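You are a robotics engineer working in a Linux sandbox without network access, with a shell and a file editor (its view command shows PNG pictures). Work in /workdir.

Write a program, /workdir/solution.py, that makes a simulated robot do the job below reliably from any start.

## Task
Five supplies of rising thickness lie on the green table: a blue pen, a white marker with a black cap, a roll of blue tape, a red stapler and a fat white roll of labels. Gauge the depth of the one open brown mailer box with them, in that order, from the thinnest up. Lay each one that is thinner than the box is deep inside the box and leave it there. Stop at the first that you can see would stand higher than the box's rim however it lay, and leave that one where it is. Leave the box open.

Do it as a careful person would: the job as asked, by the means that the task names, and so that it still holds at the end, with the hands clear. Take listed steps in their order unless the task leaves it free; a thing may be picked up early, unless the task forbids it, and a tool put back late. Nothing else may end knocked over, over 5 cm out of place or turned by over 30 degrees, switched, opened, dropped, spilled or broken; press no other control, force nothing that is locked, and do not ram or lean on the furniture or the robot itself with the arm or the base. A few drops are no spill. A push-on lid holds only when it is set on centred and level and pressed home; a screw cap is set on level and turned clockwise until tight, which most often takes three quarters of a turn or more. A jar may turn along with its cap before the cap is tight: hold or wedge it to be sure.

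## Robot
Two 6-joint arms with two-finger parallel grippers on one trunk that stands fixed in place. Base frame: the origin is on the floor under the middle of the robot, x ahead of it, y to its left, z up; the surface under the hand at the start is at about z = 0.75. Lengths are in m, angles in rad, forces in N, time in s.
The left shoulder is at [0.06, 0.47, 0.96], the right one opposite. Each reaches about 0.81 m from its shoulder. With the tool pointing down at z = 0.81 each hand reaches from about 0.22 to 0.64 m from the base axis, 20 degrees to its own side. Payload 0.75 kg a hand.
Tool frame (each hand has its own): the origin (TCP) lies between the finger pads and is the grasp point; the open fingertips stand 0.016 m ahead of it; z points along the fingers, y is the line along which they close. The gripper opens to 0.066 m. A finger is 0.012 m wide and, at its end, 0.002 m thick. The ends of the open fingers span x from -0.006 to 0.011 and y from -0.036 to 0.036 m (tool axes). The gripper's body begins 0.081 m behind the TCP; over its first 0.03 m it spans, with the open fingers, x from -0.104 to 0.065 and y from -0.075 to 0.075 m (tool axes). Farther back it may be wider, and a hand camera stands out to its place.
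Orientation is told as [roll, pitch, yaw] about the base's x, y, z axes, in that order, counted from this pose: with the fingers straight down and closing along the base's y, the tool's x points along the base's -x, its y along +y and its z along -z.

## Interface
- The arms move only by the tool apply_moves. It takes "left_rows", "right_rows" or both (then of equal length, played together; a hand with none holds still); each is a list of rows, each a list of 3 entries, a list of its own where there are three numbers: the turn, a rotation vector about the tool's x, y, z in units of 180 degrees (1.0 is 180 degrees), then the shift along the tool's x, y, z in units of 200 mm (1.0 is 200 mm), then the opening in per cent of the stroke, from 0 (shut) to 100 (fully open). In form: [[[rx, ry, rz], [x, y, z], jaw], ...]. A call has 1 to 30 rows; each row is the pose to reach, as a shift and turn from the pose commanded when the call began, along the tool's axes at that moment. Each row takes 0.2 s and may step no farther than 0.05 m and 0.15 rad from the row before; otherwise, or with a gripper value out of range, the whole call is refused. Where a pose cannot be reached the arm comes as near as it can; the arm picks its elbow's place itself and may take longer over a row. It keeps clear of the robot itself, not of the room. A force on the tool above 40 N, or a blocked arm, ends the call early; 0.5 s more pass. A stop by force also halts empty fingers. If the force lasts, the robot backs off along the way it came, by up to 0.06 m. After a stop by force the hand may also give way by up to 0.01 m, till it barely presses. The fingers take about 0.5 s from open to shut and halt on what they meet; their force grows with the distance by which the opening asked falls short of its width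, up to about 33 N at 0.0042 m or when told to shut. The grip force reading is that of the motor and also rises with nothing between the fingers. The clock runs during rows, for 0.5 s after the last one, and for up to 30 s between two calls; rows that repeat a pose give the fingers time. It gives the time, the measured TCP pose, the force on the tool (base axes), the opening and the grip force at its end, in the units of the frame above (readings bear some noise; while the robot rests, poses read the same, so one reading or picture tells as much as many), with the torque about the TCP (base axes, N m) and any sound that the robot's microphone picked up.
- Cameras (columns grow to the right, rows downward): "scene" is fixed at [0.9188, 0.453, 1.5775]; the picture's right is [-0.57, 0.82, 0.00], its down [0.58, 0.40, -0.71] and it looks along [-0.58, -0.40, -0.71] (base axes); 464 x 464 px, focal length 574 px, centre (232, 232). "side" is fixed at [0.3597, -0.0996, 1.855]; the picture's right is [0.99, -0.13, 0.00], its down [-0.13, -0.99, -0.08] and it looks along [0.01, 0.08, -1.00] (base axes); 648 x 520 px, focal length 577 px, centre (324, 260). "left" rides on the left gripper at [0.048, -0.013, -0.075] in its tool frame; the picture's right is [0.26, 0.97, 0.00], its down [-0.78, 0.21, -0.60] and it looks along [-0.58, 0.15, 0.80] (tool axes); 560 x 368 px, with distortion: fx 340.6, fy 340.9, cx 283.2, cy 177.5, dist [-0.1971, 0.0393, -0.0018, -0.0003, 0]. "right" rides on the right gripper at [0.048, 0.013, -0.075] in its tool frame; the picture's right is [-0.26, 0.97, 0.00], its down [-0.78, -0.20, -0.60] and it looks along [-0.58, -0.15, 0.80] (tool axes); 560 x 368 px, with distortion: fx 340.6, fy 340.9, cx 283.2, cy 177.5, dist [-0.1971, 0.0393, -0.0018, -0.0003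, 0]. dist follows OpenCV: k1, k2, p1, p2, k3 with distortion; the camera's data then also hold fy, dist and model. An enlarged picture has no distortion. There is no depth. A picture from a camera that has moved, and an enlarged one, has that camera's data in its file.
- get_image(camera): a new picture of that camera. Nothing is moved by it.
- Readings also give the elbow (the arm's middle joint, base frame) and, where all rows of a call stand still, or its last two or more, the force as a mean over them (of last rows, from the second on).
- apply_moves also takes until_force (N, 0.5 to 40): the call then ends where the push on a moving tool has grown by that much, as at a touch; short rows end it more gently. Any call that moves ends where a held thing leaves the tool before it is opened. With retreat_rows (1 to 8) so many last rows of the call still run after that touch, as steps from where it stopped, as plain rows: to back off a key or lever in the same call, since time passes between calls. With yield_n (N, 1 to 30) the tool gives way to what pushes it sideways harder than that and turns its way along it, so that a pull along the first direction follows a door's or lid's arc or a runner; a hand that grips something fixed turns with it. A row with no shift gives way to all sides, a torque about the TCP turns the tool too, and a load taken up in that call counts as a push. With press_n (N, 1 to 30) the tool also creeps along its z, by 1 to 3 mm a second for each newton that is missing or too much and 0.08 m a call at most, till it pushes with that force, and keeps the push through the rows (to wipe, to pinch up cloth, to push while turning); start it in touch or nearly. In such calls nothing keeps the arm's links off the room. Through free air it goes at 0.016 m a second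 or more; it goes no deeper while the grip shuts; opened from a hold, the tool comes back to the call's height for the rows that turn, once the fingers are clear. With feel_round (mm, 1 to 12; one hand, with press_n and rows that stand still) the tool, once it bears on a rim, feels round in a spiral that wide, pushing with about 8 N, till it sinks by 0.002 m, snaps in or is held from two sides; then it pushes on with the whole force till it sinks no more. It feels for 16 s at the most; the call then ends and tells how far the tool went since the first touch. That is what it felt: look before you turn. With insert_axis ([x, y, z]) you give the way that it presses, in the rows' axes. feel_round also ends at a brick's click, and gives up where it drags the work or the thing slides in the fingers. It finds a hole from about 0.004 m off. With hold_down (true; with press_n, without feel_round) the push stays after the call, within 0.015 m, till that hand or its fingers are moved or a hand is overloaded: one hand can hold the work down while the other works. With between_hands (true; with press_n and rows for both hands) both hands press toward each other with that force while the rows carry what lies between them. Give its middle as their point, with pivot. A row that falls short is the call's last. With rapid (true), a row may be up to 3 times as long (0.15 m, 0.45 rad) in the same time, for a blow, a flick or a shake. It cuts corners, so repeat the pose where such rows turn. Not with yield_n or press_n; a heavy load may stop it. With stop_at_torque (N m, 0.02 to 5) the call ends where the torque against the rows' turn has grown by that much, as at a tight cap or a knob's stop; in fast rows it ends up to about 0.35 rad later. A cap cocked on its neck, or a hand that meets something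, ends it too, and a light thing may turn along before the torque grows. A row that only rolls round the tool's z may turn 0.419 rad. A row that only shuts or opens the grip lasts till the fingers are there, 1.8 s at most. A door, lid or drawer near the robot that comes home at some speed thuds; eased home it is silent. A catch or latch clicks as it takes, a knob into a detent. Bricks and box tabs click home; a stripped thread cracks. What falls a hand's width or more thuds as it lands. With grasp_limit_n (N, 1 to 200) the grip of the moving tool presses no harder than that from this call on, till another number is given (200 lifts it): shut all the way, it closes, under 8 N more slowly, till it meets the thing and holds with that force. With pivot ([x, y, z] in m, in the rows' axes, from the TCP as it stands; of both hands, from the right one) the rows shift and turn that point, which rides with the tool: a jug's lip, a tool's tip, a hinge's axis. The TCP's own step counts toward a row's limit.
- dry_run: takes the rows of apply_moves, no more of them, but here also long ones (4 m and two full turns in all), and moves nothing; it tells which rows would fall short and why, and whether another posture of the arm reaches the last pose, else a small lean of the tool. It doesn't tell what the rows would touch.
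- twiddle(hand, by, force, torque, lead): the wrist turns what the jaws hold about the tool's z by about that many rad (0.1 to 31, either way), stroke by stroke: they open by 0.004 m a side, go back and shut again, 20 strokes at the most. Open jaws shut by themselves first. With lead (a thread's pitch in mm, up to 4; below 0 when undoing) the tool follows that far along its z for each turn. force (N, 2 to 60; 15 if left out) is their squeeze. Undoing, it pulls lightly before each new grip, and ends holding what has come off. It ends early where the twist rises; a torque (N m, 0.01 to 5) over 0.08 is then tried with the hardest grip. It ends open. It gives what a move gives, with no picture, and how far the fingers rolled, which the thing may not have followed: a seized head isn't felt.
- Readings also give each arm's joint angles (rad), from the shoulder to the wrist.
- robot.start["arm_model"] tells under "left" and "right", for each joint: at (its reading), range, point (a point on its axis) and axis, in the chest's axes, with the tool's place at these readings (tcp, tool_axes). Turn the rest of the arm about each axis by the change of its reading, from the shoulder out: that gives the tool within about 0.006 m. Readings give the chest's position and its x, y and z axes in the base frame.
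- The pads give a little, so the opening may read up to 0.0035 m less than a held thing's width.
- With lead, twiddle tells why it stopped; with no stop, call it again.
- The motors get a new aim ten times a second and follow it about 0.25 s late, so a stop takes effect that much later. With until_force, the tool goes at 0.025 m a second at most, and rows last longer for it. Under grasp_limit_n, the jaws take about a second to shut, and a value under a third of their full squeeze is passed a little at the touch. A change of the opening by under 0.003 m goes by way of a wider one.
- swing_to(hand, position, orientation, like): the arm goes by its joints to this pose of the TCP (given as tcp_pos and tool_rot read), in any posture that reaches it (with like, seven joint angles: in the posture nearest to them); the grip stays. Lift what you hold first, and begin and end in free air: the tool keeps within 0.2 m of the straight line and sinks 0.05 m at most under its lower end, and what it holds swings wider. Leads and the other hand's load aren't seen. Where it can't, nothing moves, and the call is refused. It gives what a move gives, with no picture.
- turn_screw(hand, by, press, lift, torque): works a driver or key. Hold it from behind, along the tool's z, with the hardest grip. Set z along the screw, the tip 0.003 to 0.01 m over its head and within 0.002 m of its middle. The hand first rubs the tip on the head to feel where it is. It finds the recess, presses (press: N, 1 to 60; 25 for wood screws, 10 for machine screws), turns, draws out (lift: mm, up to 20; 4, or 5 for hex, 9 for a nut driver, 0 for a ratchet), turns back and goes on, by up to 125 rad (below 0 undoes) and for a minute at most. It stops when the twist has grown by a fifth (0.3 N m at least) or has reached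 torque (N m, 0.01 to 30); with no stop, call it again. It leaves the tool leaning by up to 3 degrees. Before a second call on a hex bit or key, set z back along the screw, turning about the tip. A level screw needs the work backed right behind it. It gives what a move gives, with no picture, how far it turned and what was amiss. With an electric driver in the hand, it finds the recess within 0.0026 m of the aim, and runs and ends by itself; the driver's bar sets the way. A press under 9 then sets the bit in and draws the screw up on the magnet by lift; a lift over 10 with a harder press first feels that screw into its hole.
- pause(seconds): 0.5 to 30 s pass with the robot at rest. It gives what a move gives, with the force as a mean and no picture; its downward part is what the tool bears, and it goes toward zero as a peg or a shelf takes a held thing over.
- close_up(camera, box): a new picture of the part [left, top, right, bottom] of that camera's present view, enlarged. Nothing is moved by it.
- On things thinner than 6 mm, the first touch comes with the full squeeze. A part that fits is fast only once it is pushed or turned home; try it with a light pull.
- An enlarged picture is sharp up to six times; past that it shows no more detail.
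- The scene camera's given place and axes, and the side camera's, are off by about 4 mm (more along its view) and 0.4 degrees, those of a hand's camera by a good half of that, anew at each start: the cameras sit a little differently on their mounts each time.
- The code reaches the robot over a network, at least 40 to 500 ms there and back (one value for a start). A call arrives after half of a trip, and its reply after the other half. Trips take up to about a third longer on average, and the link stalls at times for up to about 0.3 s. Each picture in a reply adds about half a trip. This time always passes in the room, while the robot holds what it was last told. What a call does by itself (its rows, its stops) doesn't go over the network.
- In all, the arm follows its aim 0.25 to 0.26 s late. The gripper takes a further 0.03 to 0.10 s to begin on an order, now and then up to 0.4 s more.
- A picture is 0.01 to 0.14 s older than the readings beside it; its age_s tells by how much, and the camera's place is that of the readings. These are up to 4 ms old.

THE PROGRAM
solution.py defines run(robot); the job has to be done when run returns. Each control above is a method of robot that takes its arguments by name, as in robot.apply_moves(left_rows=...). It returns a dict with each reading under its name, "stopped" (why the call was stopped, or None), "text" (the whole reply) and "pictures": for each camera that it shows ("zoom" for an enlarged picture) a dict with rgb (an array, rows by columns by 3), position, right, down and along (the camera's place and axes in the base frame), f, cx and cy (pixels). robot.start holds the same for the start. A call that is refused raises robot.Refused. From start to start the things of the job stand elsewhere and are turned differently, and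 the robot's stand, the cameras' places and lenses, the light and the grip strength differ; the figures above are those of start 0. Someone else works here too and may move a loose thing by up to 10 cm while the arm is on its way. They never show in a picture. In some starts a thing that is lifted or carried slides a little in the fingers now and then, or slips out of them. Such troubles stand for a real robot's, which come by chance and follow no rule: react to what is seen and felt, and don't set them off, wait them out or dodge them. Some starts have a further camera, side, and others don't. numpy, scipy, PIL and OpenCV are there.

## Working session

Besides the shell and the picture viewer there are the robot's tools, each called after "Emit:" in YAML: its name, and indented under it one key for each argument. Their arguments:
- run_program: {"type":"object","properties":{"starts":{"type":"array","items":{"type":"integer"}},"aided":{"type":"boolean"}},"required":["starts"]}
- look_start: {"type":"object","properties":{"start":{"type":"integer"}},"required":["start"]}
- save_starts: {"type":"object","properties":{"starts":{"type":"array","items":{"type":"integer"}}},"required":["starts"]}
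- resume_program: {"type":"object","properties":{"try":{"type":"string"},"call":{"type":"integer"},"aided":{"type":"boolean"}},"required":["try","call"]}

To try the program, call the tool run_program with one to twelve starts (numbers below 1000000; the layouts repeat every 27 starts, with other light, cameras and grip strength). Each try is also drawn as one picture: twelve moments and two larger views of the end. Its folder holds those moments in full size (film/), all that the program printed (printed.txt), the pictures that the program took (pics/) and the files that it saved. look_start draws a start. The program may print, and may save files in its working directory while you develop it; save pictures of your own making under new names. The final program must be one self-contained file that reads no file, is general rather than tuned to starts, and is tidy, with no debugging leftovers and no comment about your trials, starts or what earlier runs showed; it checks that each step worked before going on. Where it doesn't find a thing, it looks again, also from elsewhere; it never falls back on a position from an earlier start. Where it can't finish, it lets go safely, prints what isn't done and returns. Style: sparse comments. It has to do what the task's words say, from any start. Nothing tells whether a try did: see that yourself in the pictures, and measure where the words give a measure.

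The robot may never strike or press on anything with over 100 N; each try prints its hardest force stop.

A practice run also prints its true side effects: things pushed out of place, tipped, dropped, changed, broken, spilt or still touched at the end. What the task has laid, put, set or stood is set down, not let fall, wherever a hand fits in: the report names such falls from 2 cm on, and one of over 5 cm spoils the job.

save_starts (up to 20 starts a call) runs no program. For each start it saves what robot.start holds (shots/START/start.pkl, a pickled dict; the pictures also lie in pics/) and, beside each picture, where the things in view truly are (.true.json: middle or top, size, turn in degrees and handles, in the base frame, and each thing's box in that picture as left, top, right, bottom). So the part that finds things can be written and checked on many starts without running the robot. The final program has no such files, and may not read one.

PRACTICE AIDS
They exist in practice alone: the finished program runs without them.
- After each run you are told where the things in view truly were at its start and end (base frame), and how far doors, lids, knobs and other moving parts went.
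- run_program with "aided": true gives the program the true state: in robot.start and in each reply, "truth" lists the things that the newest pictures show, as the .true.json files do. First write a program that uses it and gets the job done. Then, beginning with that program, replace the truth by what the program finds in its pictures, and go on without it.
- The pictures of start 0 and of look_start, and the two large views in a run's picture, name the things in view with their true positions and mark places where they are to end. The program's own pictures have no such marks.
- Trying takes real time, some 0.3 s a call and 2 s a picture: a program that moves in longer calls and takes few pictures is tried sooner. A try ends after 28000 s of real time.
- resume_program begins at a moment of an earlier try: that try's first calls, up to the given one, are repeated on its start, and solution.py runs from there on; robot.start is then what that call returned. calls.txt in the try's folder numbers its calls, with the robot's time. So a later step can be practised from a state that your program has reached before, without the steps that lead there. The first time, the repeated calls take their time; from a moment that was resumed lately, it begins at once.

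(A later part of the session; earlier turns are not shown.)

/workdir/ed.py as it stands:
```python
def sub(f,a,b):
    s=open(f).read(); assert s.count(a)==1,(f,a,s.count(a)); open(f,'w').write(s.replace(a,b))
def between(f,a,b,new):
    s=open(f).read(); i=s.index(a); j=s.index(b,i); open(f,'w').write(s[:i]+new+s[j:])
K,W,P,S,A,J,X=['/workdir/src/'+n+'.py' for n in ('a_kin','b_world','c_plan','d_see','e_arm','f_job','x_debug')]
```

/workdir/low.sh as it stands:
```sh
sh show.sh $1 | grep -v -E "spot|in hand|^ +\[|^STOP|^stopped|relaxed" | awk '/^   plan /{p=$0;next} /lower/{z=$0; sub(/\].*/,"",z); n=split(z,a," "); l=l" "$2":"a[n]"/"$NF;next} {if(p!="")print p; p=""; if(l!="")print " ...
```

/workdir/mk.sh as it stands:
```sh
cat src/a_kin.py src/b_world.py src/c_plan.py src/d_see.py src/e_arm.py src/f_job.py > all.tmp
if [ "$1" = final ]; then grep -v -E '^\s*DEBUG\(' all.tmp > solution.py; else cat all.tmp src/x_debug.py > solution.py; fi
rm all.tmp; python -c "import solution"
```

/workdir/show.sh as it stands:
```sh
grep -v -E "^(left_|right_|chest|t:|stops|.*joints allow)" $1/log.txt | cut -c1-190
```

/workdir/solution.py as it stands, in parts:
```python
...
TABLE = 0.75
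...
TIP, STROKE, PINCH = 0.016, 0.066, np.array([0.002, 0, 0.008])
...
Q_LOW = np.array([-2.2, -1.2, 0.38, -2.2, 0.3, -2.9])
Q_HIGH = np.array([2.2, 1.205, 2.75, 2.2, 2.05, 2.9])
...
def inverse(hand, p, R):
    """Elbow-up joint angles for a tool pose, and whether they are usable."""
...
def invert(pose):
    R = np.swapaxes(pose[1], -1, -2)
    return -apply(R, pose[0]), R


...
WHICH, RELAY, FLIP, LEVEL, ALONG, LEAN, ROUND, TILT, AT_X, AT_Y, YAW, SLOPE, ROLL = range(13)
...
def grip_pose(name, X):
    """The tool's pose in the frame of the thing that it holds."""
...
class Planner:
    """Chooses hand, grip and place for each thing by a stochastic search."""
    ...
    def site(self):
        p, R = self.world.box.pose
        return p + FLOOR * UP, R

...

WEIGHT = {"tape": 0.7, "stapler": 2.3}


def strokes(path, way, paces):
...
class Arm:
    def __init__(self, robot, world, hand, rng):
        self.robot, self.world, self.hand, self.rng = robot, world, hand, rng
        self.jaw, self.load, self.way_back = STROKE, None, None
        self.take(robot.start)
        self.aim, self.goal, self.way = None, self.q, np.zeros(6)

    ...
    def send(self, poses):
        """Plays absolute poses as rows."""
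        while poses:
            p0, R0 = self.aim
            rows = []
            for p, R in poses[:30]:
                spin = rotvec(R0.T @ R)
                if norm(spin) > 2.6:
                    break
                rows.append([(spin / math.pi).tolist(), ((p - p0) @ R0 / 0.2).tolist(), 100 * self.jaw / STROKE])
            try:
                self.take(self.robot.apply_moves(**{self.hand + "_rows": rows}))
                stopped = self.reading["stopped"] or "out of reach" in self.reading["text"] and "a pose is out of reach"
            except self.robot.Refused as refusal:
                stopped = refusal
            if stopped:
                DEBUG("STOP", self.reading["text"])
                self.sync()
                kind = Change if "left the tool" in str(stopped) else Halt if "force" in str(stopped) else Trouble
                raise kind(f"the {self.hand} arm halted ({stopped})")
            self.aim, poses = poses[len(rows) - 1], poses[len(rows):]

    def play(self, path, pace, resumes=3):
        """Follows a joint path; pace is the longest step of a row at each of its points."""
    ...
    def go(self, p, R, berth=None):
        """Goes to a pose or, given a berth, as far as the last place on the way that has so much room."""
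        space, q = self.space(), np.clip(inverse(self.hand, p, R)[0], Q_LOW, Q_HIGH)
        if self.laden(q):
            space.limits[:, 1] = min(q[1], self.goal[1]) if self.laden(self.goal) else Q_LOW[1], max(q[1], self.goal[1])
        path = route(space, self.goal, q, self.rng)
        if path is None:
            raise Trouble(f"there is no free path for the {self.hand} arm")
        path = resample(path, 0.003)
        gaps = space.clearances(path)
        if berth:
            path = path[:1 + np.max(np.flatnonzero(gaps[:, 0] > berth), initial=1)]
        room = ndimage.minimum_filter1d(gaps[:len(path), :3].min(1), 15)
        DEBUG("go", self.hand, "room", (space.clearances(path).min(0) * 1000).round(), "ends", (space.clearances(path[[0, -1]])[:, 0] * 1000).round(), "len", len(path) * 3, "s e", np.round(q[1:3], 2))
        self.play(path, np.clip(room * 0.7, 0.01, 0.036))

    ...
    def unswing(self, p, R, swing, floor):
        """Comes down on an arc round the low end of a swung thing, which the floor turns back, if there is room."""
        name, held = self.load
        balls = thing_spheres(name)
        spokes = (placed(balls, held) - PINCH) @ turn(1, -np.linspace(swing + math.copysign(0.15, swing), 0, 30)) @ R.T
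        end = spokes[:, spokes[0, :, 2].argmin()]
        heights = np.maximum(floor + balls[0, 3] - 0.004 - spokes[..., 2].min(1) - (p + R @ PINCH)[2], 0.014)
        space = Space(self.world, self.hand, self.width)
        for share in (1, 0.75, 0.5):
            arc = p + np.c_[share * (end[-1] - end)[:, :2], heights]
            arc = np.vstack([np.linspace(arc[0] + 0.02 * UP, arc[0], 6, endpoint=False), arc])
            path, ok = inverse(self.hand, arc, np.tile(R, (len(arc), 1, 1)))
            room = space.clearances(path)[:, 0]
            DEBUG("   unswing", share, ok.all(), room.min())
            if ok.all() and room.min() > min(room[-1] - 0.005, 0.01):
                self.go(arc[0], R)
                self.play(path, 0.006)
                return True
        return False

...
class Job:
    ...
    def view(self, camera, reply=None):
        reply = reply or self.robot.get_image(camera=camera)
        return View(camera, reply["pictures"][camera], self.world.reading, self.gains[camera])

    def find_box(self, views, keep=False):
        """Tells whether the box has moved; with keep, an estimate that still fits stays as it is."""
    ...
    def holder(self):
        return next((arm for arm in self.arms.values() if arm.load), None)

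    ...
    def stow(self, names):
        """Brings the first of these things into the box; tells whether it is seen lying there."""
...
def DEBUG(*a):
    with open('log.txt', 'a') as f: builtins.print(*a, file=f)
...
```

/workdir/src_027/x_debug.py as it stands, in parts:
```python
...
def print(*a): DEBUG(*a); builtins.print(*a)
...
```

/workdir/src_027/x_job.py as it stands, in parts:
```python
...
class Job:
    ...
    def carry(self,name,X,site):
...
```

Emit:
run_program:
  starts: [20,3,2]
  aided: true

```text
start 20: the program ran to its end; ended at 202 s after 109 calls; force stops 0; side effects: none; picture: runs/029_start20/film.png
truly, at the start (base frame, m): pen middle [0.307, 0.162, 0.755], turned -68.0 degrees; mailer box top [0.65, 0.023, 0.753], turned 100.0 degrees; marker pen middle [0.243, -0.106, 0.759], turned -71.0 degrees; masking tape middle [0.368, 0.458, 0.762], turned -24.0 degrees; stapler middle [0.368, -0.229, 0.766], turned 137.0 degrees; dust flap middle [0.447, 0.156, 0.981], turned to 0.0 degrees (shut 0.0, open 60.0); mailer box lid middle [0.446, -0.014, 0.97], turned to 112.2 degrees (shut 0.0, open 112.0); front flap middle [0.379, -0.027, 1.148], turned to 90.0 degrees (shut 0.0, open 90.0); dust flap middle [0.508, -0.173, 0.981], turned to 0.0 degrees (shut 0.0, open 60.0); stapler arm middle [0.367, -0.228, 0.791], turned to -0.0 degrees (shut 0.0, open 9.0); label roll middle [0.32, -0.358, 0.803], turned -90.0 degrees; mailer box middle [0.649, 0.023, 0.792], turned 100.0 degrees; bagged navy top middle [0.617, 0.477, 0.782], turned -88.0 degrees
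truly, at the end (base frame, m): pen middle [0.307, 0.162, 0.755], turned -68.0 degrees; mailer box top [0.65, 0.023, 0.753], turned 100.0 degrees; marker pen middle [0.243, -0.106, 0.759], turned -71.0 degrees; masking tape middle [0.368, 0.458, 0.762], turned -24.0 degrees; stapler middle [0.649, 0.077, 0.769], turned 117.0 degrees; label roll middle [0.32, -0.358, 0.803], turned -90.0 degrees; dust flap middle [0.447, 0.156, 0.981], turned to 0.1 degrees (shut 0.0, open 60.0); front flap middle [0.379, -0.027, 1.148], turned to 90.0 degrees (shut 0.0, open 90.0); mailer box lid middle [0.446, -0.014, 0.97], turned to 112.2 degrees (shut 0.0, open 112.0)
truly, parts that move: dust flap turns from 0 (shut) to 60 (open) degrees: 0 at the start, 0 to 0 on the way, 0 at the end; mailer box lid turns from 0 (shut) to 112 (open) degrees: 112.2 at the start, 112.2 to 112.2 on the way, 112.2 at the end; front flap turns from 0 (shut) to 90 (open) degrees: 90 at the start, 90 to 90 on the way, 90 at the end; dust flap turns from 0 (shut) to 60 (open) degrees: 0 at the start, 0 to 0.1 on the way, 0.1 at the end; stapler arm turns from 0 (shut) to 9 (open) degrees: -0 at the start, -0 to 9 on the way, -0 at the end; dust flap turns from 0 (shut) to 60 (open) degrees: 0 at the start, 0 to 0.1 on the way, 0.1 at the end; mailer box lid turns from 0 (shut) to 112 (open) degrees: 112.2 at the start, 112.2 to 112.2 on the way, 112.2 at the end; front flap turns from 0 (shut) to 90 (open) degrees: 0 at the start, 0 to 0 on the way, 0 at the end
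Trying again: the fingers did not get the stapler.
Done.

start 3: the program ran to its end; ended at 177 s after 87 calls; force stops 0; side effects: none; picture: runs/029_start3/film.png
truly, at the start (base frame, m): pen middle [0.329, 0.115, 0.755], turned -45.0 degrees; mailer box top [0.67, -0.006, 0.753], turned 89.0 degrees; marker pen middle [0.408, -0.096, 0.759], turned 179.0 degrees; masking tape middle [0.37, 0.3, 0.762], turned 114.0 degrees; stapler middle [0.304, -0.224, 0.766], turned -15.0 degrees; mailer box lid middle [0.463, -0.001, 0.97], turned to 112.2 degrees (shut 0.0, open 112.0); front flap middle [0.395, 0.0, 1.148], turned to 90.0 degrees (shut 0.0, open 90.0); dust flap middle [0.491, -0.169, 0.981], turned to 0.0 degrees (shut 0.0, open 60.0); stapler arm middle [0.305, -0.224, 0.791], turned to -0.0 degrees (shut 0.0, open 9.0); dust flap middle [0.498, 0.165, 0.981], turned to 0.0 degrees (shut 0.0, open 60.0); label roll middle [0.37, -0.369, 0.803], turned -90.0 degrees; mailer box middle [0.669, -0.006, 0.792], turned 89.0 degrees
truly, at the end (base frame, m): pen middle [0.329, 0.115, 0.755], turned -45.0 degrees; mailer box top [0.67, -0.006, 0.753], turned 89.0 degrees; marker pen middle [0.408, -0.096, 0.759], turned 179.0 degrees; masking tape middle [0.37, 0.3, 0.762], turned 114.0 degrees; stapler middle [0.667, -0.075, 0.769], turned 52.0 degrees; label roll middle [0.37, -0.369, 0.803], turned -90.0 degrees; front flap middle [0.394, 0.0, 1.148], turned to 90.0 degrees (shut 0.0, open 90.0); dust flap middle [0.49, -0.169, 0.981], turned to 0.1 degrees (shut 0.0, open 60.0); mailer box lid middle [0.462, -0.001, 0.97], turned to 112.2 degrees (shut 0.0, open 112.0); dust flap middle [0.498, 0.165, 0.981], turned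 to 0.1 degrees (shut 0.0, open 60.0)
truly, parts that move: mailer box lid turns from 0 (shut) to 112 (open) degrees: 112.2 at the start, 112.2 to 112.2 on the way, 112.2 at the end; front flap turns from 0 (shut) to 90 (open) degrees: 90 at the start, 0 to 90 on the way, 90 at the end; dust flap turns from 0 (shut) to 60 (open) degrees: 0 at the start, 0 to 0 on the way, 0 at the end; stapler arm turns from 0 (shut) to 9 (open) degrees: -0 at the start, -0 to 0.2 on the way, -0 at the end; dust flap turns from 0 (shut) to 60 (open) degrees: 0 at the start, 0 to 0.1 on the way, 0.1 at the end; dust flap turns from 0 (shut) to 60 (open) degrees: 0 at the start, 0 to 0 on the way, 0 at the end; front flap turns from 0 (shut) to 90 (open) degrees: 0 at the start, 0 to 0 on the way, 0 at the end; front flap turns from 0 (shut) to 90 (open) degrees: 90 at the start, 90 to 90 on the way, 90 at the end
Trying again: the fingers did not get the stapler.
Done.

start 2: the program ran to its end; ended at 152 s after 95 calls; force stops 0; side effects: none; picture: runs/029_start2/film.png
truly, at the start (base frame, m): pen middle [0.287, 0.113, 0.755], turned 132.0 degrees; mailer box top [0.647, 0.04, 0.753], turned -177.0 degrees; marker pen middle [0.378, -0.029, 0.759], turned 71.0 degrees; masking tape middle [0.345, 0.346, 0.762], turned 124.0 degrees; stapler middle [0.362, -0.303, 0.766], turned 165.0 degrees; dust flap middle [0.489, -0.144, 0.981], turned to 0.0 degrees (shut 0.0, open 60.0); stapler arm middle [0.361, -0.303, 0.791], turned to -0.0 degrees (shut 0.0, open 9.0); mailer box lid middle [0.657, -0.167, 0.97], turned to 112.2 degrees (shut 0.0, open 112.0); front flap middle [0.661, -0.235, 1.148], turned to 90.0 degrees (shut 0.0, open 90.0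); label roll middle [0.273, -0.45, 0.803], turned -90.0 degrees
truly, at the end (base frame, m): pen middle [0.287, 0.113, 0.755], turned 132.0 degrees; mailer box top [0.651, 0.036, 0.753], turned -177.0 degrees; marker pen middle [0.378, -0.029, 0.759], turned 71.0 degrees; masking tape middle [0.345, 0.346, 0.762], turned 124.0 degrees; stapler middle [0.605, 0.083, 0.769], turned -42.0 degrees; label roll middle [0.273, -0.45, 0.803], turned -90.0 degrees; dust flap middle [0.493, -0.156, 0.979], turned to 0.3 degrees (shut 0.0, open 60.0)
truly, parts that move: dust flap turns from 0 (shut) to 60 (open) degrees: 0 at the start, 0 to 0.3 on the way, 0.3 at the end; stapler arm turns from 0 (shut) to 9 (open) degrees: -0 at the start, -0 to 0.1 on the way, -0 at the end; mailer box lid turns from 0 (shut) to 112 (open) degrees: 112.2 at the start, 112.2 to 115.7 on the way, 115.7 at the end; front flap turns from 0 (shut) to 90 (open) degrees: 90 at the start, 0 to 90 on the way, 0 at the end; dust flap turns from 0 (shut) to 60 (open) degrees: 0 at the start, 0 to 0 on the way, 0 at the end; dust flap turns from 0 (shut) to 60 (open) degrees: 0 at the start, 0 to 0 on the way, 0 at the end; front flap turns from 0 (shut) to 90 (open) degrees: 0 at the start, 0 to 0 on the way, 0 at the end; front flap turns from 0 (shut) to 90 (open) degrees: 90 at the start, 90 to 90 on the way, 90 at the end
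Done.
```

```bash
cd /workdir; for s in 20 3 2; do echo == $s; sh show.sh runs/029_start$s | grep -E "loosened|in hand.*steep|swing|lower|release|Trying|follow|lay at" | tail -24 | cut -c1-130; done
```

```text
== 20
   lower -10 pos [ 2.2  1.2 -1.8] [-3.9, -3.2, 11.2]
  before release 0.0375 | err [ 2. -4.] 4 tilt 2 z [0.751, 0.784]
  follow stapler [3.8 3.3 0.3 5.7] 0.41 0.59 | err [ 6. -1.] 4 tilt 0 z [0.75, 0.782]
  follow stapler [-0.2 -2.4 -0.2  0.4] 0.39 0.67 | err [ 1. -1.] -0 tilt 0 z [0.75, 0.782]
   lower 14 pos [-0.8 -0.5 13.3] [2.3, -2.9, 6.0]
   lower 11 pos [-1.   0.4  9.6] [-1.1, 1.7, 4.8]
   lower 8 pos [-0.7 -0.4  7.6] [1.8, -2.9, 6.6]
   lower 5 pos [-0.9  0.1  3.4] [-0.8, 0.4, 5.7]
   lower 2 pos [-0.8  0.2  0.3] [0.6, -0.8, 5.2]
   lower -1 pos [-0.6 -0.1 -2.4] [1.1, -1.3, 5.5]
  lay at [0.639 0.083 2.01  0.753] sink 0.014
  loosened 9 0.0325 8
  loosened 7 0.0324 8
  loosened 5.5 0.0326 8
  loosened 4.5 0.0323 8
  loosened 3.5 0.0324 8
  loosened 3 0.0328 8
   in hand 0.1 steep 0.27 0.74
  swing 0.0 0 planned slope 0.19 | err [-6.  2.] -1 tilt 8 z [0.85, 0.903]
   lower 14 pos [-2.5  0.9  7.9] [-18.4, 10.8, 2.2]
   lower 11 pos [-2.3  0.3  5.3] [-19.8, 9.9, 2.4]
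   lower 8 pos [-2.4  0.4  1.3] [-25.9, 12.4, 2.6]
  before release 0.0328 | err [-9.  4.] -2 tilt 9 z [0.769, 0.824]
  follow stapler [ 8.  -3.8  0.2  4.6] 0.44 0.63 | err [-2.  2.] -2 tilt 0 z [0.753, 0.785]
== 3
  follow stapler [-27.4 -12.8  -1.1   1.5] 0.39 0.47 | err [-19.  -9.] -1 tilt 0 z [0.75, 0.782]
  follow stapler [-5.6  1.4 -0.5  4.8] 0.43 0.49 | err [-25.  -8.] -2 tilt 0 z [0.75, 0.782]
   lower 14 pos [ 2.4  2.3 15.8] [-9.6, -8.7, 5.1]
   lower 11 pos [ 4.2  3.8 15.2] [-1.4, 0.5, 6.1]
   lower 8 pos [ 4.7  4.3 12.3] [-1.9, -1.0, 4.9]
   lower 5 pos [4.4 3.5 8.6] [1.8, 2.4, 6.2]
   lower 2 pos [4.5 3.7 5.6] [1.9, 4.2, 6.3]
   lower -1 pos [3.5 2.7 2.2] [2.5, 3.6, 6.9]
   lower -4 pos [ 3.6  2.8 -1.8] [2.6, 4.0, 6.3]
  lay at [ 0.694 -0.056  0.881  0.753] sink 0.037
  loosened 9 0.0316 32
  loosened 7 0.0319 32
  loosened 5.5 0.0316 32
  loosened 4.5 0.0316 32
  loosened 3.5 0.0317 32
  loosened 3 0.0314 32
   in hand 0.9 steep 0.32 0.06
  swing 0.0 0 planned slope -0.59 | err [11.  2.] 0 tilt 32 z [0.833, 0.941]
   lower 14 pos [0.8 0.5 6.8] [-28.4, -12.7, 4.9]
   lower 11 pos [0.1 0.6 4.4] [-19.0, -9.7, 4.7]
   lower 8 pos [0.1 1.8 5.4] [4.3, 1.2, 2.5]
   lower 5 pos [0.3 1.4 4. ] [6.8, 2.8, 2.2]
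  before release 0.0285 | err [15. -1.] -2 tilt 35 z [0.752, 0.867]
  follow stapler [  0.    0.  -23.4  -2.9] 0.0 0.0 | err [27. 19.] -25 tilt 0 z [0.753, 0.785]
== 2
   lower 11 pos [ 1.8 -0.3 10.4] [3.4, -6.2, 4.9]
   lower 8 pos [ 1.7 -0.   6.9] [3.3, -5.1, 5.9]
   lower 5 pos [1.4 0.8 3.3] [-1.5, 1.5, 4.6]
   lower 2 pos [ 1.4  0.5 -0.2] [-1.0, 2.3, 5.3]
   lower -1 pos [ 1.5  0.5 -3.3] [-1.2, 2.7, 5.3]
  lay at [ 0.601  0.078 -0.772  0.753] sink 0.0
  loosened 9 0.0322 4
  loosened 7 0.032 4
  loosened 5.5 0.0321 4
  loosened 4.5 0.0321 12
  loosened 3.5 0.0321 12
  loosened 3 0.0321 13
   in hand 0.1 steep 0.15 0.76
  swing 0.0 0 planned slope 0.0 | err [ 7. -6.] -2 tilt 13 z [0.828, 0.895]
   lower 14 pos [ 1.2 -0.4 14.6] [6.0, -4.9, 3.4]
   lower 11 pos [ 0.9 -0.1 11.2] [6.1, -5.2, 4.1]
   lower 8 pos [0.8 0.1 8.7] [-5.5, 3.5, 3.9]
   lower 5 pos [ 1.6 -0.4  8. ] [-3.4, 2.5, 5.6]
   lower 2 pos [ 2.3 -1.1  7.4] [0.7, -0.6, 6.6]
   lower -1 pos [ 2.3 -0.7  3.5] [-4.8, 2.9, 6.1]
   lower -4 pos [ 2.7 -1.1  1.7] [6.2, -3.8, 6.5]
   lower -7 pos [ 2.2 -0.8 -1.8] [2.6, -2.4, 5.6]
  before release 0.0321 | err [-5. -5.] -2 tilt 4 z [0.755, 0.795]
  follow stapler [ 8.2 -5.   0.7  2.3] 0.46 0.56 | err [  4. -10.] -2 tilt 0 z [0.753, 0.785]
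```

```bash
cd /workdir; for s in 20 3; do echo == $s; sh low.sh runs/029_start$s | grep -B8 -A6 "did not get" | cut -c1-150; grep -E "spot stapler" runs/029_start$s/log.txt; done; grep -c "did not get" runs/02[4-8]*/log.txt | grep -v ":0"
```

```text
== 20
   relay stapler [-0.921  0.     0.028  0.389  0.003  0.136  0.     0.09  -0.05  -0.006  1.624  0.     0.    1.88
   plan stapler [ 0.865  1.    -0.868  0.72  -0.003  0.488  0.    -0.042  0.101  0.014  0.232  0.195 -0.004 5.43
   relay stapler [-0.298  0.     0.989  0.935  0.003  0.135  0.     0.09  -0.055  0.003  1.605  0.     0.    1.88
go right room [  39.   37.   72. 1012. ends [97. 39. len 576 s e [0.36 1.82
  follow stapler [13.9 -5.5  1.1  2.3 0.31 0.59 | err [13. -4. 1 tilt 0 z [0.75, 0.782
   TEXT 10 heard: thud
   lower 14:20.7/13.5 11:20.4/16.1
  width 0.0659 short 20.4
Trying again: the fingers did not get the stapler.
go right room [  28.   36.   72. 1012. ends [28. 97. len 600 s e [-0.24  2.14
box [0.654 0.027 [100.4 112.3 0.0798 0.61 False | err [4. 4. 0.4 lid 112.2
   plan stapler [ 0.865  1.    -0.868  0.72  -0.003  0.488  0.    -0.042  0.101  0.014  0.232  0.195 -0.004 3.57
   relay stapler [-0.091  0.    -0.655 -0.391  0.001  0.245  0.    -0.    -0.044 -0.009  1.621  0.     0.    0.03
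go right room [  27.   39.   94. 1012. ends [97. 27. len 567 s e [0.47 1.65
  follow stapler [6.2 4.  6.8 3.9 0.34 0.48 | err [7. 4. 7 tilt 0 z [0.75, 0.782
  spot stapler [ 0.367 -0.228  8.678  0.75 ] 1.18 | err [-1.  1.] 0 tilt 0 z [0.75, 0.782]
  spot stapler [ 0.386 -0.193  2.119  0.75 ] 1.28 | err [ 1. -0.] 0 tilt 0 z [0.75, 0.782]
  spot stapler [ 0.317 -0.021  1.55   0.75 ] 1.34 | err [2. 1.] -0 tilt 0 z [0.75, 0.782]
== 3
box [ 0.674 -0.005 [ 88.8 112.3 0.0788 0.57 False | err [4. 1. -0.2 lid 112.2
   plan stapler [-0.971 -1.     0.628  0.157 -0.017  0.397  0.     0.    -0.104  0.016 -3.793  0.593 -0.1   8.11
go right room [  51.   37.   75. 1012. ends [101.  60. len 456 s e [0.17 2.18
  follow stapler [-14.9 -16.6 178.    0.7 0.34 0.44 | err [-16. -10. -1 tilt 0 z [0.75, 0.782
go right room [  54.   32.   74. 1012. ends [60. 75. len 66 s e [0.12 2.26
  follow stapler [ 6.   0.5 -0.3  4.2 0.34 0.48 | err [-31.  -8. -2 tilt 0 z [0.75, 0.782
   lower 14:16.2/6.4 11:11.6/7.3 8:9.5/6.6 5:6.8/7.6 2:3.7/6.8 -1:0.6/6.9 -4:-2.8/6.3
  width 0.0 short -2.8
Trying again: the fingers did not get the stapler.
go right room [  53.   31.   74. 1012. ends [ 71. 101. len 441 s e [-0.24  2.14
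box [ 0.675 -0.005 [ 88.6 112.3 0.0786 0.57 False | err [5. 1. -0.4 lid 112.2
   plan stapler [-0.125 -0.009 -0.616  0.578  0.017 -0.416  0.     0.008 -0.103  0.015 -0.624 -0.594  0.063 8.69
go right room [  28.   37.   76. 1012. ends [102.  28. len 558 s e [0.27 2.02
  follow stapler [-27.4 -12.8  -1.1   1.5 0.39 0.47 | err [-19.  -9. -1 tilt 0 z [0.75, 0.782
go right room [  28.   32.   76. 1012. ends [28. 48. len 90 s e [0.21 2.13
  spot stapler [ 0.302 -0.218  9.176  0.75 ] 0.96 | err [-2.  6.] -179 tilt 0 z [0.75, 0.782]
  spot stapler [ 0.406 -0.23   6.039  0.75 ] 0.75 | err [8. 4.] 0 tilt 0 z [0.75, 0.782]
  spot stapler [ 0.673 -0.068  7.214  0.75 ] 1.43 | err [6. 7.] 1 tilt 0 z [0.753, 0.785]
runs/025_start35/log.txt:1
runs/025_start39/log.txt:2
runs/027_start79/log.txt:1
```

```bash
cd /workdir; head -32 runs/029_start20/log.txt | cut -c1-150 | tail -16; cat v_fol.py | head -30; ls runs/029_start20/r0[01]*
```

```text
   relay stapler [-0.298  0.     0.989  0.935  0.003  0.135  0.     0.09  -0.055  0.003  1.605  0.     0.   ] 1.88
go right room [  39.   37.   72. 1012.] ends [97. 39.] len 576 s e [0.36 1.82]
      [8 right t=34 cpu=17]
  follow stapler [13.9 -5.5  1.1  2.3] 0.31 0.59 | err [13. -4.] 1 tilt 0 z [0.75, 0.782]
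   TEXT 10 heard: thud
   lower 14 pos [ 6.4  0.7 20.7] [3.4, 0.9, 13.5]
   lower 11 pos [ 7.2  1.4 20.4] [-0.1, -2.7, 16.1]
   relaxed [ 7.6  1.8 20.3] [-1.5, -0.4, 0.5]
  width 0.0659 short 20.4
Trying again: the fingers did not get the stapler.
go right room [  28.   36.   72. 1012.] ends [28. 97.] len 600 s e [-0.24  2.14]
      [15 side t=46 cpu=19]
      [16 scene t=46 cpu=19]
box [0.654 0.027] [100.4 112.3] 0.0798 0.61 False | err [4. 4.] 0.4 lid 112.2
  spot tape [0.37  0.455 0.    0.75 ] 1.56 | err [ 2. -3.] 0 tilt 0 z [0.75, 0.775]
  spot stapler [ 0.386 -0.193  2.119  0.75 ] 1.28 | err [ 1. -0.] 0 tilt 0 z [0.75, 0.782]
from lib import *
rng=np.random.default_rng(0); ims=[]
for run,n,name in [a.split(':') for a in sys.argv[1:]]:
    v,d=runview('runs/'+run,int(n)); x0=state_of(d['things'][name]); x,s,sh=track(name,v,x0,.035,rng,Box(*d['box']))
    pal=np.array([(255,60,0),(0,0,255),(255,255,255),(200,0,200),(0,110,0),(0,90,130)],float)
    a=(v.rgb[:,:,::-1]*(.6+.4*v.clear[...,None])).astype(np.uint8).copy(); b=np.einsum('khw,kc->hwc',v.colour[:6],pal).clip(0,255).astype(np.uint8).copy()
    for p in v.project(contour(name,v.eye,poses_of(x[None]))[0][0]):
        for im in (a,b): cv2.circle(im,tuple(p.round().astype(int).tolist()),3,(0,255,255),-1)
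    cv2.putText(a,f'{n} {name} {s:.2f}/{sh:.2f}',(4,20),0,.7,(255,255,0),2); ims+=[a,b]
cv2.imwrite('v/c2.png',grid(ims,4))
runs/029_start20/r000_start.pkl
runs/029_start20/r005_side.pkl
runs/029_start20/r006_scene.pkl
runs/029_start20/r008_right.pkl
runs/029_start20/r015_side.pkl
runs/029_start20/r016_scene.pkl
runs/029_start20/r018_right.pkl
```

```bash
cd /workdir; python v_fol.py 029_start20:8:stapler 029_start20:18:stapler; python - <<'E'
import cv2
im=cv2.imread('/workdir/v/c2.png'); print(im.shape)
h,w=im.shape[:2]
import numpy as np
cv2.imwrite('/workdir/v/c2.png',np.hstack([im[:,:w//4],im[:,w//2:3*w//4]]))
E
```

```text
(368, 2240, 3)
```

View /workdir/v/c2.png

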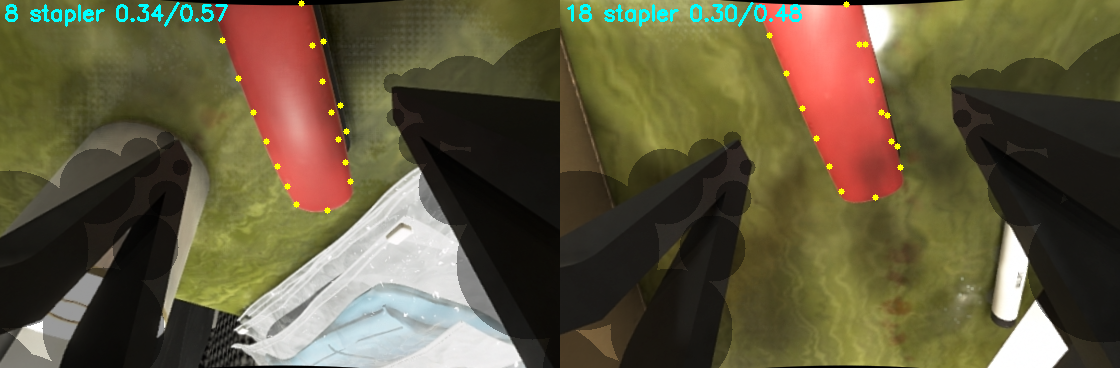

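```bash
cd /workdir; cat > src/x_swing.py <<'E'

_pick = Job.pick
def pick(self, name):
    if self.site[0][2] <= TABLE: return _pick(self, name)
    d = -0.8 * np.sign(self.carry[LEAN]); flip = self.carry[FLIP]
    self.carry[LEAN] += d
    _pick(self, name)
    self.carry[LEAN] -= d * (1 if self.carry[FLIP] == flip else -1)
    self.holder().load = name, invert(grip_pose(name, self.carry))
Job.pick = pick
RECKLESS = 1e3
def work(self):
    self.find_box([self.view(camera, self.robot.start) for camera in self.gains])
    DEBUG('===== stapler')
    return [] if self.stow(['stapler']) else ['stapler']
Job.work = work
E
sh mk.sh; cat src/x_swing.py >> solution.py
```

```text
(no output)
```

Emit:
run_program:
  starts: [20,17,2]
  aided: true

```text
start 20: the program ran to its end; ended at 726 s after 216 calls; force stops 1, the hardest at 40 N; side effects: none; picture: runs/030_start20/film.png
truly, at the start (base frame, m): pen middle [0.307, 0.162, 0.755], turned -68.0 degrees; mailer box top [0.65, 0.023, 0.753], turned 100.0 degrees; marker pen middle [0.243, -0.106, 0.759], turned -71.0 degrees; masking tape middle [0.368, 0.458, 0.762], turned -24.0 degrees; stapler middle [0.368, -0.229, 0.766], turned 137.0 degrees; dust flap middle [0.447, 0.156, 0.981], turned to 0.0 degrees (shut 0.0, open 60.0); mailer box lid middle [0.446, -0.014, 0.97], turned to 112.2 degrees (shut 0.0, open 112.0); front flap middle [0.379, -0.027, 1.148], turned to 90.0 degrees (shut 0.0, open 90.0); dust flap middle [0.508, -0.173, 0.981], turned to 0.0 degrees (shut 0.0, open 60.0); stapler arm middle [0.367, -0.228, 0.791], turned to -0.0 degrees (shut 0.0, open 9.0); label roll middle [0.32, -0.358, 0.803], turned -90.0 degrees; mailer box middle [0.649, 0.023,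 0.792], turned 100.0 degrees; bagged navy top middle [0.617, 0.477, 0.782], turned -88.0 degrees
truly, at the end (base frame, m): pen middle [0.307, 0.162, 0.755], turned -68.0 degrees; mailer box top [0.65, 0.023, 0.753], turned 100.0 degrees; marker pen middle [0.243, -0.106, 0.759], turned -71.0 degrees; masking tape middle [0.368, 0.458, 0.762], turned -24.0 degrees; stapler middle [0.662, 0.068, 0.769], turned -63.0 degrees; label roll middle [0.32, -0.358, 0.803], turned -90.0 degrees; dust flap middle [0.446, 0.156, 0.981], turned to 1.1 degrees (shut 0.0, open 60.0); front flap middle [0.377, -0.027, 1.148], turned to 90.2 degrees (shut 0.0, open 90.0); mailer box lid middle [0.445, -0.014, 0.97], turned to 112.5 degrees (shut 0.0, open 112.0)
truly, parts that move: dust flap turns from 0 (shut) to 60 (open) degrees: 0 at the start, 0 to 0 on the way, 0 at the end; mailer box lid turns from 0 (shut) to 112 (open) degrees: 112.2 at the start, 112.2 to 112.5 on the way, 112.5 at the end; front flap turns from 0 (shut) to 90 (open) degrees: 90 at the start, 90 to 90.2 on the way, 90.2 at the end; dust flap turns from 0 (shut) to 60 (open) degrees: 0 at the start, 0 to 0 on the way, 0 at the end; stapler arm turns from 0 (shut) to 9 (open) degrees: -0 at the start, -0 to 9 on the way, -0 at the end; dust flap turns from 0 (shut) to 60 (open) degrees: 0 at the start, 0 to 1.1 on the way, 1.1 at the end; mailer box lid turns from 0 (shut) to 112 (open) degrees: 112.2 at the start, 112.2 to 112.4 on the way, 112.4 at the end; front flap turns from 0 (shut) to 90 (open) degrees: 0 at the start, 0 to 0 on the way, 0 at the end
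Trying again: the stapler was gripped at the wrong place.
Trying again: the fingers did not get the stapler.
Trying again: the place is out of the left arm's reach.
Trying again: the place is out of the left arm's reach.
Trying again: the place is out of the left arm's reach.
Trying again: the place is out of the left arm's reach.
Trying again: the place is out of the left arm's reach.
Trying again: the place is out of the left arm's reach.
Trying again: the place is out of the left arm's reach.
Trying again: the place is out of the left arm's reach.
Done.

start 17: the program ran to its end; ended at 866 s after 228 calls; force stops 0; side effects: none; picture: runs/030_start17/film.png
truly, at the start (base frame, m): pen middle [0.383, 0.106, 0.755], turned -101.0 degrees; mailer box top [0.648, 0.047, 0.753], turned 89.0 degrees; marker pen middle [0.225, -0.128, 0.759], turned -115.0 degrees; masking tape middle [0.341, 0.32, 0.762], turned -142.0 degrees; stapler middle [0.341, -0.263, 0.766], turned 124.0 degrees; front flap middle [0.373, 0.05, 1.148], turned to 89.2 degrees (shut 0.0, open 90.0); dust flap middle [0.474, 0.216, 0.981], turned to 0.2 degrees (shut 0.0, open 60.0); mailer box lid middle [0.44, 0.05, 0.97], turned to 112.2 degrees (shut 0.0, open 112.0); dust flap middle [0.47, -0.118, 0.981], turned to 0.2 degrees (shut 0.0, open 60.0); stapler arm middle [0.34, -0.262, 0.791], turned to -0.0 degrees (shut 0.0, open 9.0)
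truly, at the end (base frame, m): pen middle [0.383, 0.106, 0.755], turned -101.0 degrees; mailer box top [0.648, 0.047, 0.753], turned 89.0 degrees; marker pen middle [0.225, -0.128, 0.759], turned -115.0 degrees; masking tape middle [0.341, 0.32, 0.762], turned -142.0 degrees; stapler middle [0.287, 0.42, 0.766], turned -177.0 degrees; stapler arm middle [0.286, 0.42, 0.791], turned to -0.0 degrees (shut 0.0, open 9.0); front flap middle [0.373, 0.05, 1.148], turned to 89.0 degrees (shut 0.0, open 90.0); label roll middle [0.315, -0.45, 0.803], turned -90.0 degrees; mailer box lid middle [0.44, 0.05, 0.97], turned to 112.3 degrees (shut 0.0, open 112.0); dust flap middle [0.474, 0.217, 0.981], turned to 0.5 degrees (shut 0.0, open 60.0); dust flap middle [0.47, -0.118, 0.981], turned to 0.5 degrees (shut 0.0, open 60.0)
truly, parts that move: front flap turns from 0 (shut) to 90 (open) degrees: 89.2 at the start, 89 to 89.2 on the way, 89 at the end; dust flap turns from 0 (shut) to 60 (open) degrees: 0.2 at the start, 0.2 to 0.5 on the way, 0.5 at the end; mailer box lid turns from 0 (shut) to 112 (open) degrees: 112.2 at the start, 112.2 to 112.3 on the way, 112.3 at the end; dust flap turns from 0 (shut) to 60 (open) degrees: 0.2 at the start, 0.2 to 0.5 on the way, 0.5 at the end; stapler arm turns from 0 (shut) to 9 (open) degrees: -0 at the start, -0 to 9 on the way, -0 at the end
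Trying again: the place is out of the left arm's reach.
Trying again: the stapler was gripped at the wrong place.
Trying again: the place is out of the left arm's reach.
Trying again: the place is out of the left arm's reach.
Trying again: the place is out of the left arm's reach.
Trying again: the place is out of the left arm's reach.
Trying again: the stapler was gripped at the wrong place.
Trying again: the place is out of the left arm's reach.
Trying again: the place is out of the left arm's reach.
Trying again: the place is out of the left arm's reach.
Trying again: there is no free path for the left arm.
Not done: not in the box: stapler

start 2: the program ran to its end; ended at 640 s after 196 calls; force stops 10, the hardest at 46 N; side effects: mailer was pushed out of place; picture: runs/030_start2/film.png
truly, at the start (base frame, m): pen middle [0.287, 0.113, 0.755], turned 132.0 degrees; mailer box top [0.647, 0.04, 0.753], turned -177.0 degrees; marker pen middle [0.378, -0.029, 0.759], turned 71.0 degrees; masking tape middle [0.345, 0.346, 0.762], turned 124.0 degrees; stapler middle [0.362, -0.303, 0.766], turned 165.0 degrees; dust flap middle [0.489, -0.144, 0.981], turned to 0.0 degrees (shut 0.0, open 60.0); stapler arm middle [0.361, -0.303, 0.791], turned to -0.0 degrees (shut 0.0, open 9.0); mailer box lid middle [0.657, -0.167, 0.97], turned to 112.2 degrees (shut 0.0, open 112.0); front flap middle [0.661, -0.235, 1.148], turned to 90.0 degrees (shut 0.0, open 90.0); label roll middle [0.273, -0.45, 0.803], turned -90.0 degrees
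truly, at the end (base frame, m): pen middle [0.287, 0.113, 0.755], turned 132.0 degrees; mailer box top [0.602, 0.073, 0.753], turned -175.0 degrees; marker pen middle [0.378, -0.029, 0.759], turned 71.0 degrees; masking tape middle [0.345, 0.346, 0.762], turned 124.0 degrees; stapler middle [0.314, 0.24, 0.766], turned 19.0 degrees; stapler arm middle [0.315, 0.24, 0.791], turned to -0.0 degrees (shut 0.0, open 9.0); label roll middle [0.273, -0.45, 0.803], turned -90.0 degrees; dust flap middle [0.462, -0.236, 0.878], turned to 1.8 degrees (shut 0.0, open 60.0)
truly, parts that move: dust flap turns from 0 (shut) to 60 (open) degrees: 0 at the start, 0 to 1.8 on the way, 1.8 at the end; stapler arm turns from 0 (shut) to 9 (open) degrees: -0 at the start, -0 to 9 on the way, -0 at the end; mailer box lid turns from 0 (shut) to 112 (open) degrees: 112.2 at the start, 112.2 to 175 on the way, 175 at the end; front flap turns from 0 (shut) to 90 (open) degrees: 90 at the start, 0 to 90 on the way, 0 at the end; mailer box lid turns from 0 (shut) to 112 (open) degrees: 112.2 at the start, 112.2 to 112.2 on the way, 112.2 at the end; dust flap turns from 0 (shut) to 60 (open) degrees: 0 at the start, 0 to 0 on the way, 0 at the end; front flap turns from 0 (shut) to 90 (open) degrees: 0 at the start, 0 to 0 on the way, 0 at the end; dust flap turns from 0 (shut) to 60 (open) degrees: 0 at the start, 0 to 0 on the way, 0 at the end
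Trying again: the right arm halted (stopped in row 7 (right hand): the force on the tool passed its limit at 46 N (the readings are from after the stop); the commanded pose is now the measured one).
Trying again: the place is out of the left arm's reach.
Trying again: the place is out of the left arm's reach.
Trying again: the place is out of the left arm's reach.
Trying again: the place is out of the left arm's reach.
Trying again: the place is out of the left arm's reach.
Trying again: the place is out of the left arm's reach.
Trying again: the left arm halted (stopped in row 10 (left hand): the force on the tool passed its limit at 40 N (the readings are from after the stop); the commanded pose is now the measured one).
Trying again: the stapler met something before it was down.
Trying again: the box has moved.
Trying again: the stapler met something before it was down.
Not done: not in the box: stapler
```

```bash
cd /workdir; for s in 20 17 2; do echo == $s; sh low.sh runs/030_start$s | tail -14 | cut -c1-150; done
```

```text
== 20
go left room [ 36. -14.  36.  24. ends [44. 40. len 897 s e [1.02 0.53
   backstop 938 [-0.05  0.27  0.94 [ 1.27  0.52  1.62 -1.86  1.57 -0.22 [ 48. 136. 101.  -7. 149. 102.
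go right room [  39.  126.  101. 1012. ends [97. 39. len 588 s e [0.5  1.74
go left room [ 40. 111.  35.  37. ends [40. 40. len 90 s e [1.02 0.53
   TEXT 195 stopped in row 6 (left hand): the force on the tool passed its limit at 40 N (the readings are from after the stop); the commanded pose is
box [0.655 0.027 [100.8 112.2 0.0796 0.55 False | err [5. 4. 0.8 lid 112.2
  swing 0.0 0 planned slope -0.17 | err [-3.  8. -179 tilt 29 z [0.839, 0.942
go left room [26. 41. 36. 36. ends [39. 26. len 111 s e [1.07 0.68
   lower 14:8./1.4 11:5.9/2.7 8:2.3/2.0 5:-0.3/2.9
  before release 0.031 | err [-6.  9. -178 tilt 30 z [0.758, 0.862
  follow stapler [ 11.8 -23.9   1.5   0.  0.27 0.52 | err [1. 2. -178 tilt 0 z [0.753, 0.785
Done.
go left room [  28.   42.   59. 1012. ends [ 28. 123. len 1161 s e [-0.24  2.14
go right room [  48.  161.  101. 1012. ends [48. 97. len 585 s e [-0.24  2.14
== 17
  width 0.0328 short -1.1
  lay at [0.645 0.103 1.97  0.753 sink 0.023
Trying again: there is no free path for the left arm.
Not done: not in the box: stapler
   relay stapler [ 0.994  0.    -0.574  0.717 -0.004  0.442  0.    -0.    -0.066  0.42   0.155  0.     0.    0.0
  lay at [0.27  0.416 0.155 0.75  sink 0.0
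go left room [34. 19. 36. 30. ends [43. 73. len 1164 s e [0.15 2.05
  swing 0.0 0 planned slope 0.0 | err [-41. -14. -178 tilt 45 z [0.806, 0.938
go left room [ 32.  35. 106.  62. ends [73. 32. len 105 s e [0.24 2.24
   TEXT 215 heard: thud
   lower 14:18.2/10.5 11:14.4/9.8 8:9.8/3.5 5:7.2/5.3 2:4.1/8.3 -1:1.1/7.5 -4:-1./7.0 -7:-4.2/7.3
  before release 0.0321 | err [-16.  -3. -173 tilt 3 z [0.75, 0.784
  follow stapler [ 11.4  -2.7 178.9   8.1 0.67 0.67 | err [-6. -7. 5 tilt 0 z [0.75, 0.782
go left room [  46.   21.  108. 1012. ends [80. 97. len 777 s e [-0.24  2.14
== 2
   TEXT 175 heard: thud
   lower 14:24.6/9.6 11:23.2/9.9 8:21.3/10.8
Trying again: the stapler met something before it was down.
Not done: not in the box: stapler
   relay stapler [ 0.615  0.    -0.255  0.302  0.    -0.568  0.    -0.    -0.071  0.227  0.264  0.     0.    0.0
  lay at [0.323 0.237 0.264 0.75  sink 0.0
go left room [48. 32. 86. 45. ends [53. 54. len 750 s e [0.04 2.25
  swing -0.0 0 planned slope 0.0 | err [31.  6. -4 tilt 28 z [0.815, 0.915
go left room [41. 35. 86. 68. ends [54. 41. len 132 s e [0.25 2.29
   TEXT 183 heard: thud
   lower 14:18.7/8.6 11:15.5/7.7 8:10.3/3.5 5:7.8/6.0 2:4.7/6.1 -1:2.4/7.4 -4:-0.9/7.3 -7:-2.7/6.9
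  before release 0.0324 | err [ 9. -3. -4 tilt 0 z [0.75, 0.782
  follow stapler [ 3.2 -4.7  0.   6.6 0.37 0.56 | err [12. -8. -4 tilt 0 z [0.75, 0.782
go left room [  50.   21.   87. 1012. ends [ 59. 124. len 501 s e [-0.24  2.14
```

```bash
cd /workdir; sh low.sh runs/030_start2 | tail -62 | head -46 | cut -c1-150; grep -E "in hand.*steep" runs/030_start2/log.txt runs/030_start20/log.txt runs/030_start17/log.txt
```

```text
box [0.642 0.045 [182.7 112.1 0.08 0.44 False | err [-5.  5. -0.3 lid 112.2
   plan stapler [ 0.959 -1.    -0.875  0.747 -0.001 -0.542  0.     0.     0.051 -0.039  2.387  0.     0.092 0.61
go left room [  34.    3.    5. 1012. ends [124.  34. len 999 s e [1.2  0.38
  follow stapler [ 0.3 -0.1 -0.5  3.4 0.56 0.65 | err [-3. -3. -0 tilt 0 z [0.75, 0.782
Trying again: the place is out of the left arm's reach.
go left room [  33.    2.    6. 1012. ends [ 33. 124. len 999 s e [-0.24  2.14
box [0.642 0.044 [182.6 112.5 0.0805 0.44 False | err [-5.  4. -0.4 lid 112.2
   plan stapler [ 0.01  -0.787  0.084  0.597 -0.004 -0.419  0.    -0.     0.06  -0.071  1.69  -0.002  0.052 0.62
go left room [  32.   11.    5. 1012. ends [124.  32. len 1032 s e [1.2  0.38
  follow stapler [ 4.3 -6.6 -0.1  2.6 0.25 0.28 | err [  0. -10. 0 tilt 0 z [0.75, 0.782
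Trying again: the place is out of the left arm's reach.
go left room [  31.    9.    6. 1012. ends [ 31. 124. len 1032 s e [-0.24  2.14
box [0.642 0.044 [182.6 112.5 0.0804 0.44 False | err [-5.  4. -0.4 lid 112.2
   plan stapler [ 0.615 -0.196 -0.255  0.302  0.    -0.568  0.    -0.     0.052 -0.034  2.414 -0.     0.058 0.64
go left room [  45.   25.   16. 1012. ends [124.  46. len 954 s e [1.14 0.44
  follow stapler [ 3.7  2.4 -2.1  5.4 0.42 0.59 | err [-0. -1. -2 tilt 0 z [0.75, 0.782
   lower 14:12.2/5.4 11:9.9/5.7 8:6.1/4.1 5:2.8/5.2 2:-0.7/4.9
  width 0.0324 short -0.7
  lay at [ 0.617  0.056 -0.683  0.753 sink 0.0
go left room [34. -1. 25. 23. ends [60. 79. len 612 s e [0.95 0.69
   TEXT 141 stopped in row 4 (left hand): the force on the tool passed its limit at 40 N (the readings are from after the stop); the commanded pose is
   TEXT 143 stopped in row 6 (left hand): the force on the tool passed its limit at 40 N (the readings are from after the stop); the commanded pose is
   TEXT 145 stopped in row 17 (left hand): the force on the tool passed its limit at 40 N (the readings are from after the stop); the commanded pose i
   TEXT 147 stopped in row 10 (left hand): the force on the tool passed its limit at 40 N (the readings are from after the stop); the commanded pose i
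Trying again: the left arm halted (stopped in row 10 (left hand): the force on the tool passed its limit at 40 N (the readings are from after the stop
   plan stapler [ 0.615  0.    -0.255  0.302  0.    -0.568  0.    -0.     0.053 -0.034  2.431 -0.     0.054 0.55
  lay at [ 0.617  0.056 -0.666  0.753 sink 0.0
go left room [37. 73. 33. 25. ends [95. 79. len 507 s e [0.95 0.7 
   TEXT 149 stopped in row 10 (left hand): the force on the tool passed its limit at 40 N (the readings are from after the stop); the commanded pose i
   TEXT 151 stopped in row 13 (left hand): the force on the tool passed its limit at 40 N (the readings are from after the stop); the commanded pose i
   TEXT 153 stopped in row 3 (left hand): the force on the tool passed its limit at 40 N (the readings are from after the stop); the commanded pose is
box [0.642 0.044 [182.4 112.6 0.0813 0.4 False | err [-5.  4. -0.6 lid 112.2
  swing -0.7 0 planned slope -0.0 | err [-7. -1. -1 tilt 45 z [0.806, 0.936
   unswing 1 True 0.027309917181730273
go left room [44. 57. 69. 78. ends [79. 44. len 144 s e [0.86 1.05
   TEXT 159 stopped in row 12 (left hand): the force on the tool passed its limit at 40 N (the readings are from after the stop); the commanded pose i
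   TEXT 164 heard: thud
   lower 14:25.8/-7.0 11:23.9/8.7
Trying again: the stapler met something before it was down.
   plan stapler [ 0.615  0.    -0.255  0.302  0.    -0.568  0.    -0.     0.066 -0.044  1.947 -0.001 -0.099 0.92
  lay at [ 0.584  0.05  -1.15   0.753 sink 0.0
box [0.602 0.07  [184.5 175.9 0.0811 0.4 True | err [-4. -1. -0.5 lid 175.0
Trying again: the box has moved.
   plan stapler [ 0.615  0.    -0.255  0.302  0.    -0.568  0.    -0.     0.051 -0.037  3.493  0.    -0.012 0.55
  lay at [0.581 0.117 0.43  0.753 sink 0.0
box [0.6  0.07 [184.9 175.5 0.0816 0.4 False | err [-7. -1. 0.9 lid 175.0
runs/030_start2/log.txt:   in hand -1.1 steep 1.12 0.67
runs/030_start2/log.txt:   in hand -0.7 steep 0.7 0.57
runs/030_start2/log.txt:   in hand -0.6 steep 0.63 0.55
runs/030_start2/log.txt:   in hand -0.5 steep 0.5 0.73
runs/030_start20/log.txt:   in hand 0.0 steep 0.01 0.81
runs/030_start20/log.txt:   in hand 0.5 steep 0.3 0.69
runs/030_start17/log.txt:   in hand 0.1 steep 0.1 0.8
runs/030_start17/log.txt:   in hand 0.5 steep 0.48 0.85
```

```bash
cd /workdir; grep -l "unswing" runs/*/log.txt | tr '\n' ' '; python - <<'E'
from ed import *
sub(A,'''WEIGHT = {"tape": 0.7, "stapler": 2.3}
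''','''WEIGHT = {"tape": 0.7, "stapler": 2.3}
FIRM, LOOSE = 200, 5
''')
sub(A,'self.jaw, self.load, self.way_back = STROKE, None, None','self.jaw, self.squeeze, self.load, self.way_back = STROKE, FIRM, None, None')
sub(A,'''self.robot.apply_moves(**{self.hand + "_rows": rows}))''','''self.robot.apply_moves(**{self.hand + "_rows": rows}, grasp_limit_n=self.squeeze))''')
sub(A,'''        space, q = self.space(), np.clip(inverse(self.hand, p, R)[0], Q_LOW, Q_HIGH)
''','''        self.squeeze = FIRM
        space, q = self.space(), np.clip(inverse(self.hand, p, R)[0], Q_LOW, Q_HIGH)
''')
sub(A,'''                self.play(path, 0.006)
''','''                self.play(path[:8], 0.006)
                # Only a light pinch lets the thing turn; a firm one would drag the box along.
                self.squeeze = LOOSE
                self.play(path[8:], 0.004)
''')
E
cat > src/x_swing.py <<'E'

HACK = [0.8]
_laying, _pick, _gc = laying, Job.pick, Planner.grip_cost
def believed(X):
    X = X.copy(); X[..., LEAN] += HACK[0]; return X
def laying(name, X, site):
    return _laying(name, believed(X) if site[0][2] > TABLE else X, site)
Planner.grip_cost = lambda self, name, X: _gc(self, name, X) + _gc(self, name, believed(X))
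def pick(self, name):
    flip = self.carry[FLIP]
    _pick(self, name)
    if self.site[0][2] > TABLE:
        self.carry[LEAN] += HACK[0] * (1 if self.carry[FLIP] == flip else -1)
        HACK[0] = 0
        self.holder().load = name, invert(grip_pose(name, self.carry))
Job.pick = pick
def work(self):
    self.find_box([self.view(camera, self.robot.start) for camera in self.gains])
    DEBUG('===== stapler')
    return [] if self.stow(['stapler']) else ['stapler']
Job.work = work
E
sh mk.sh; cat src/x_swing.py >> solution.py
```

```text
runs/030_start2/log.txt 
```

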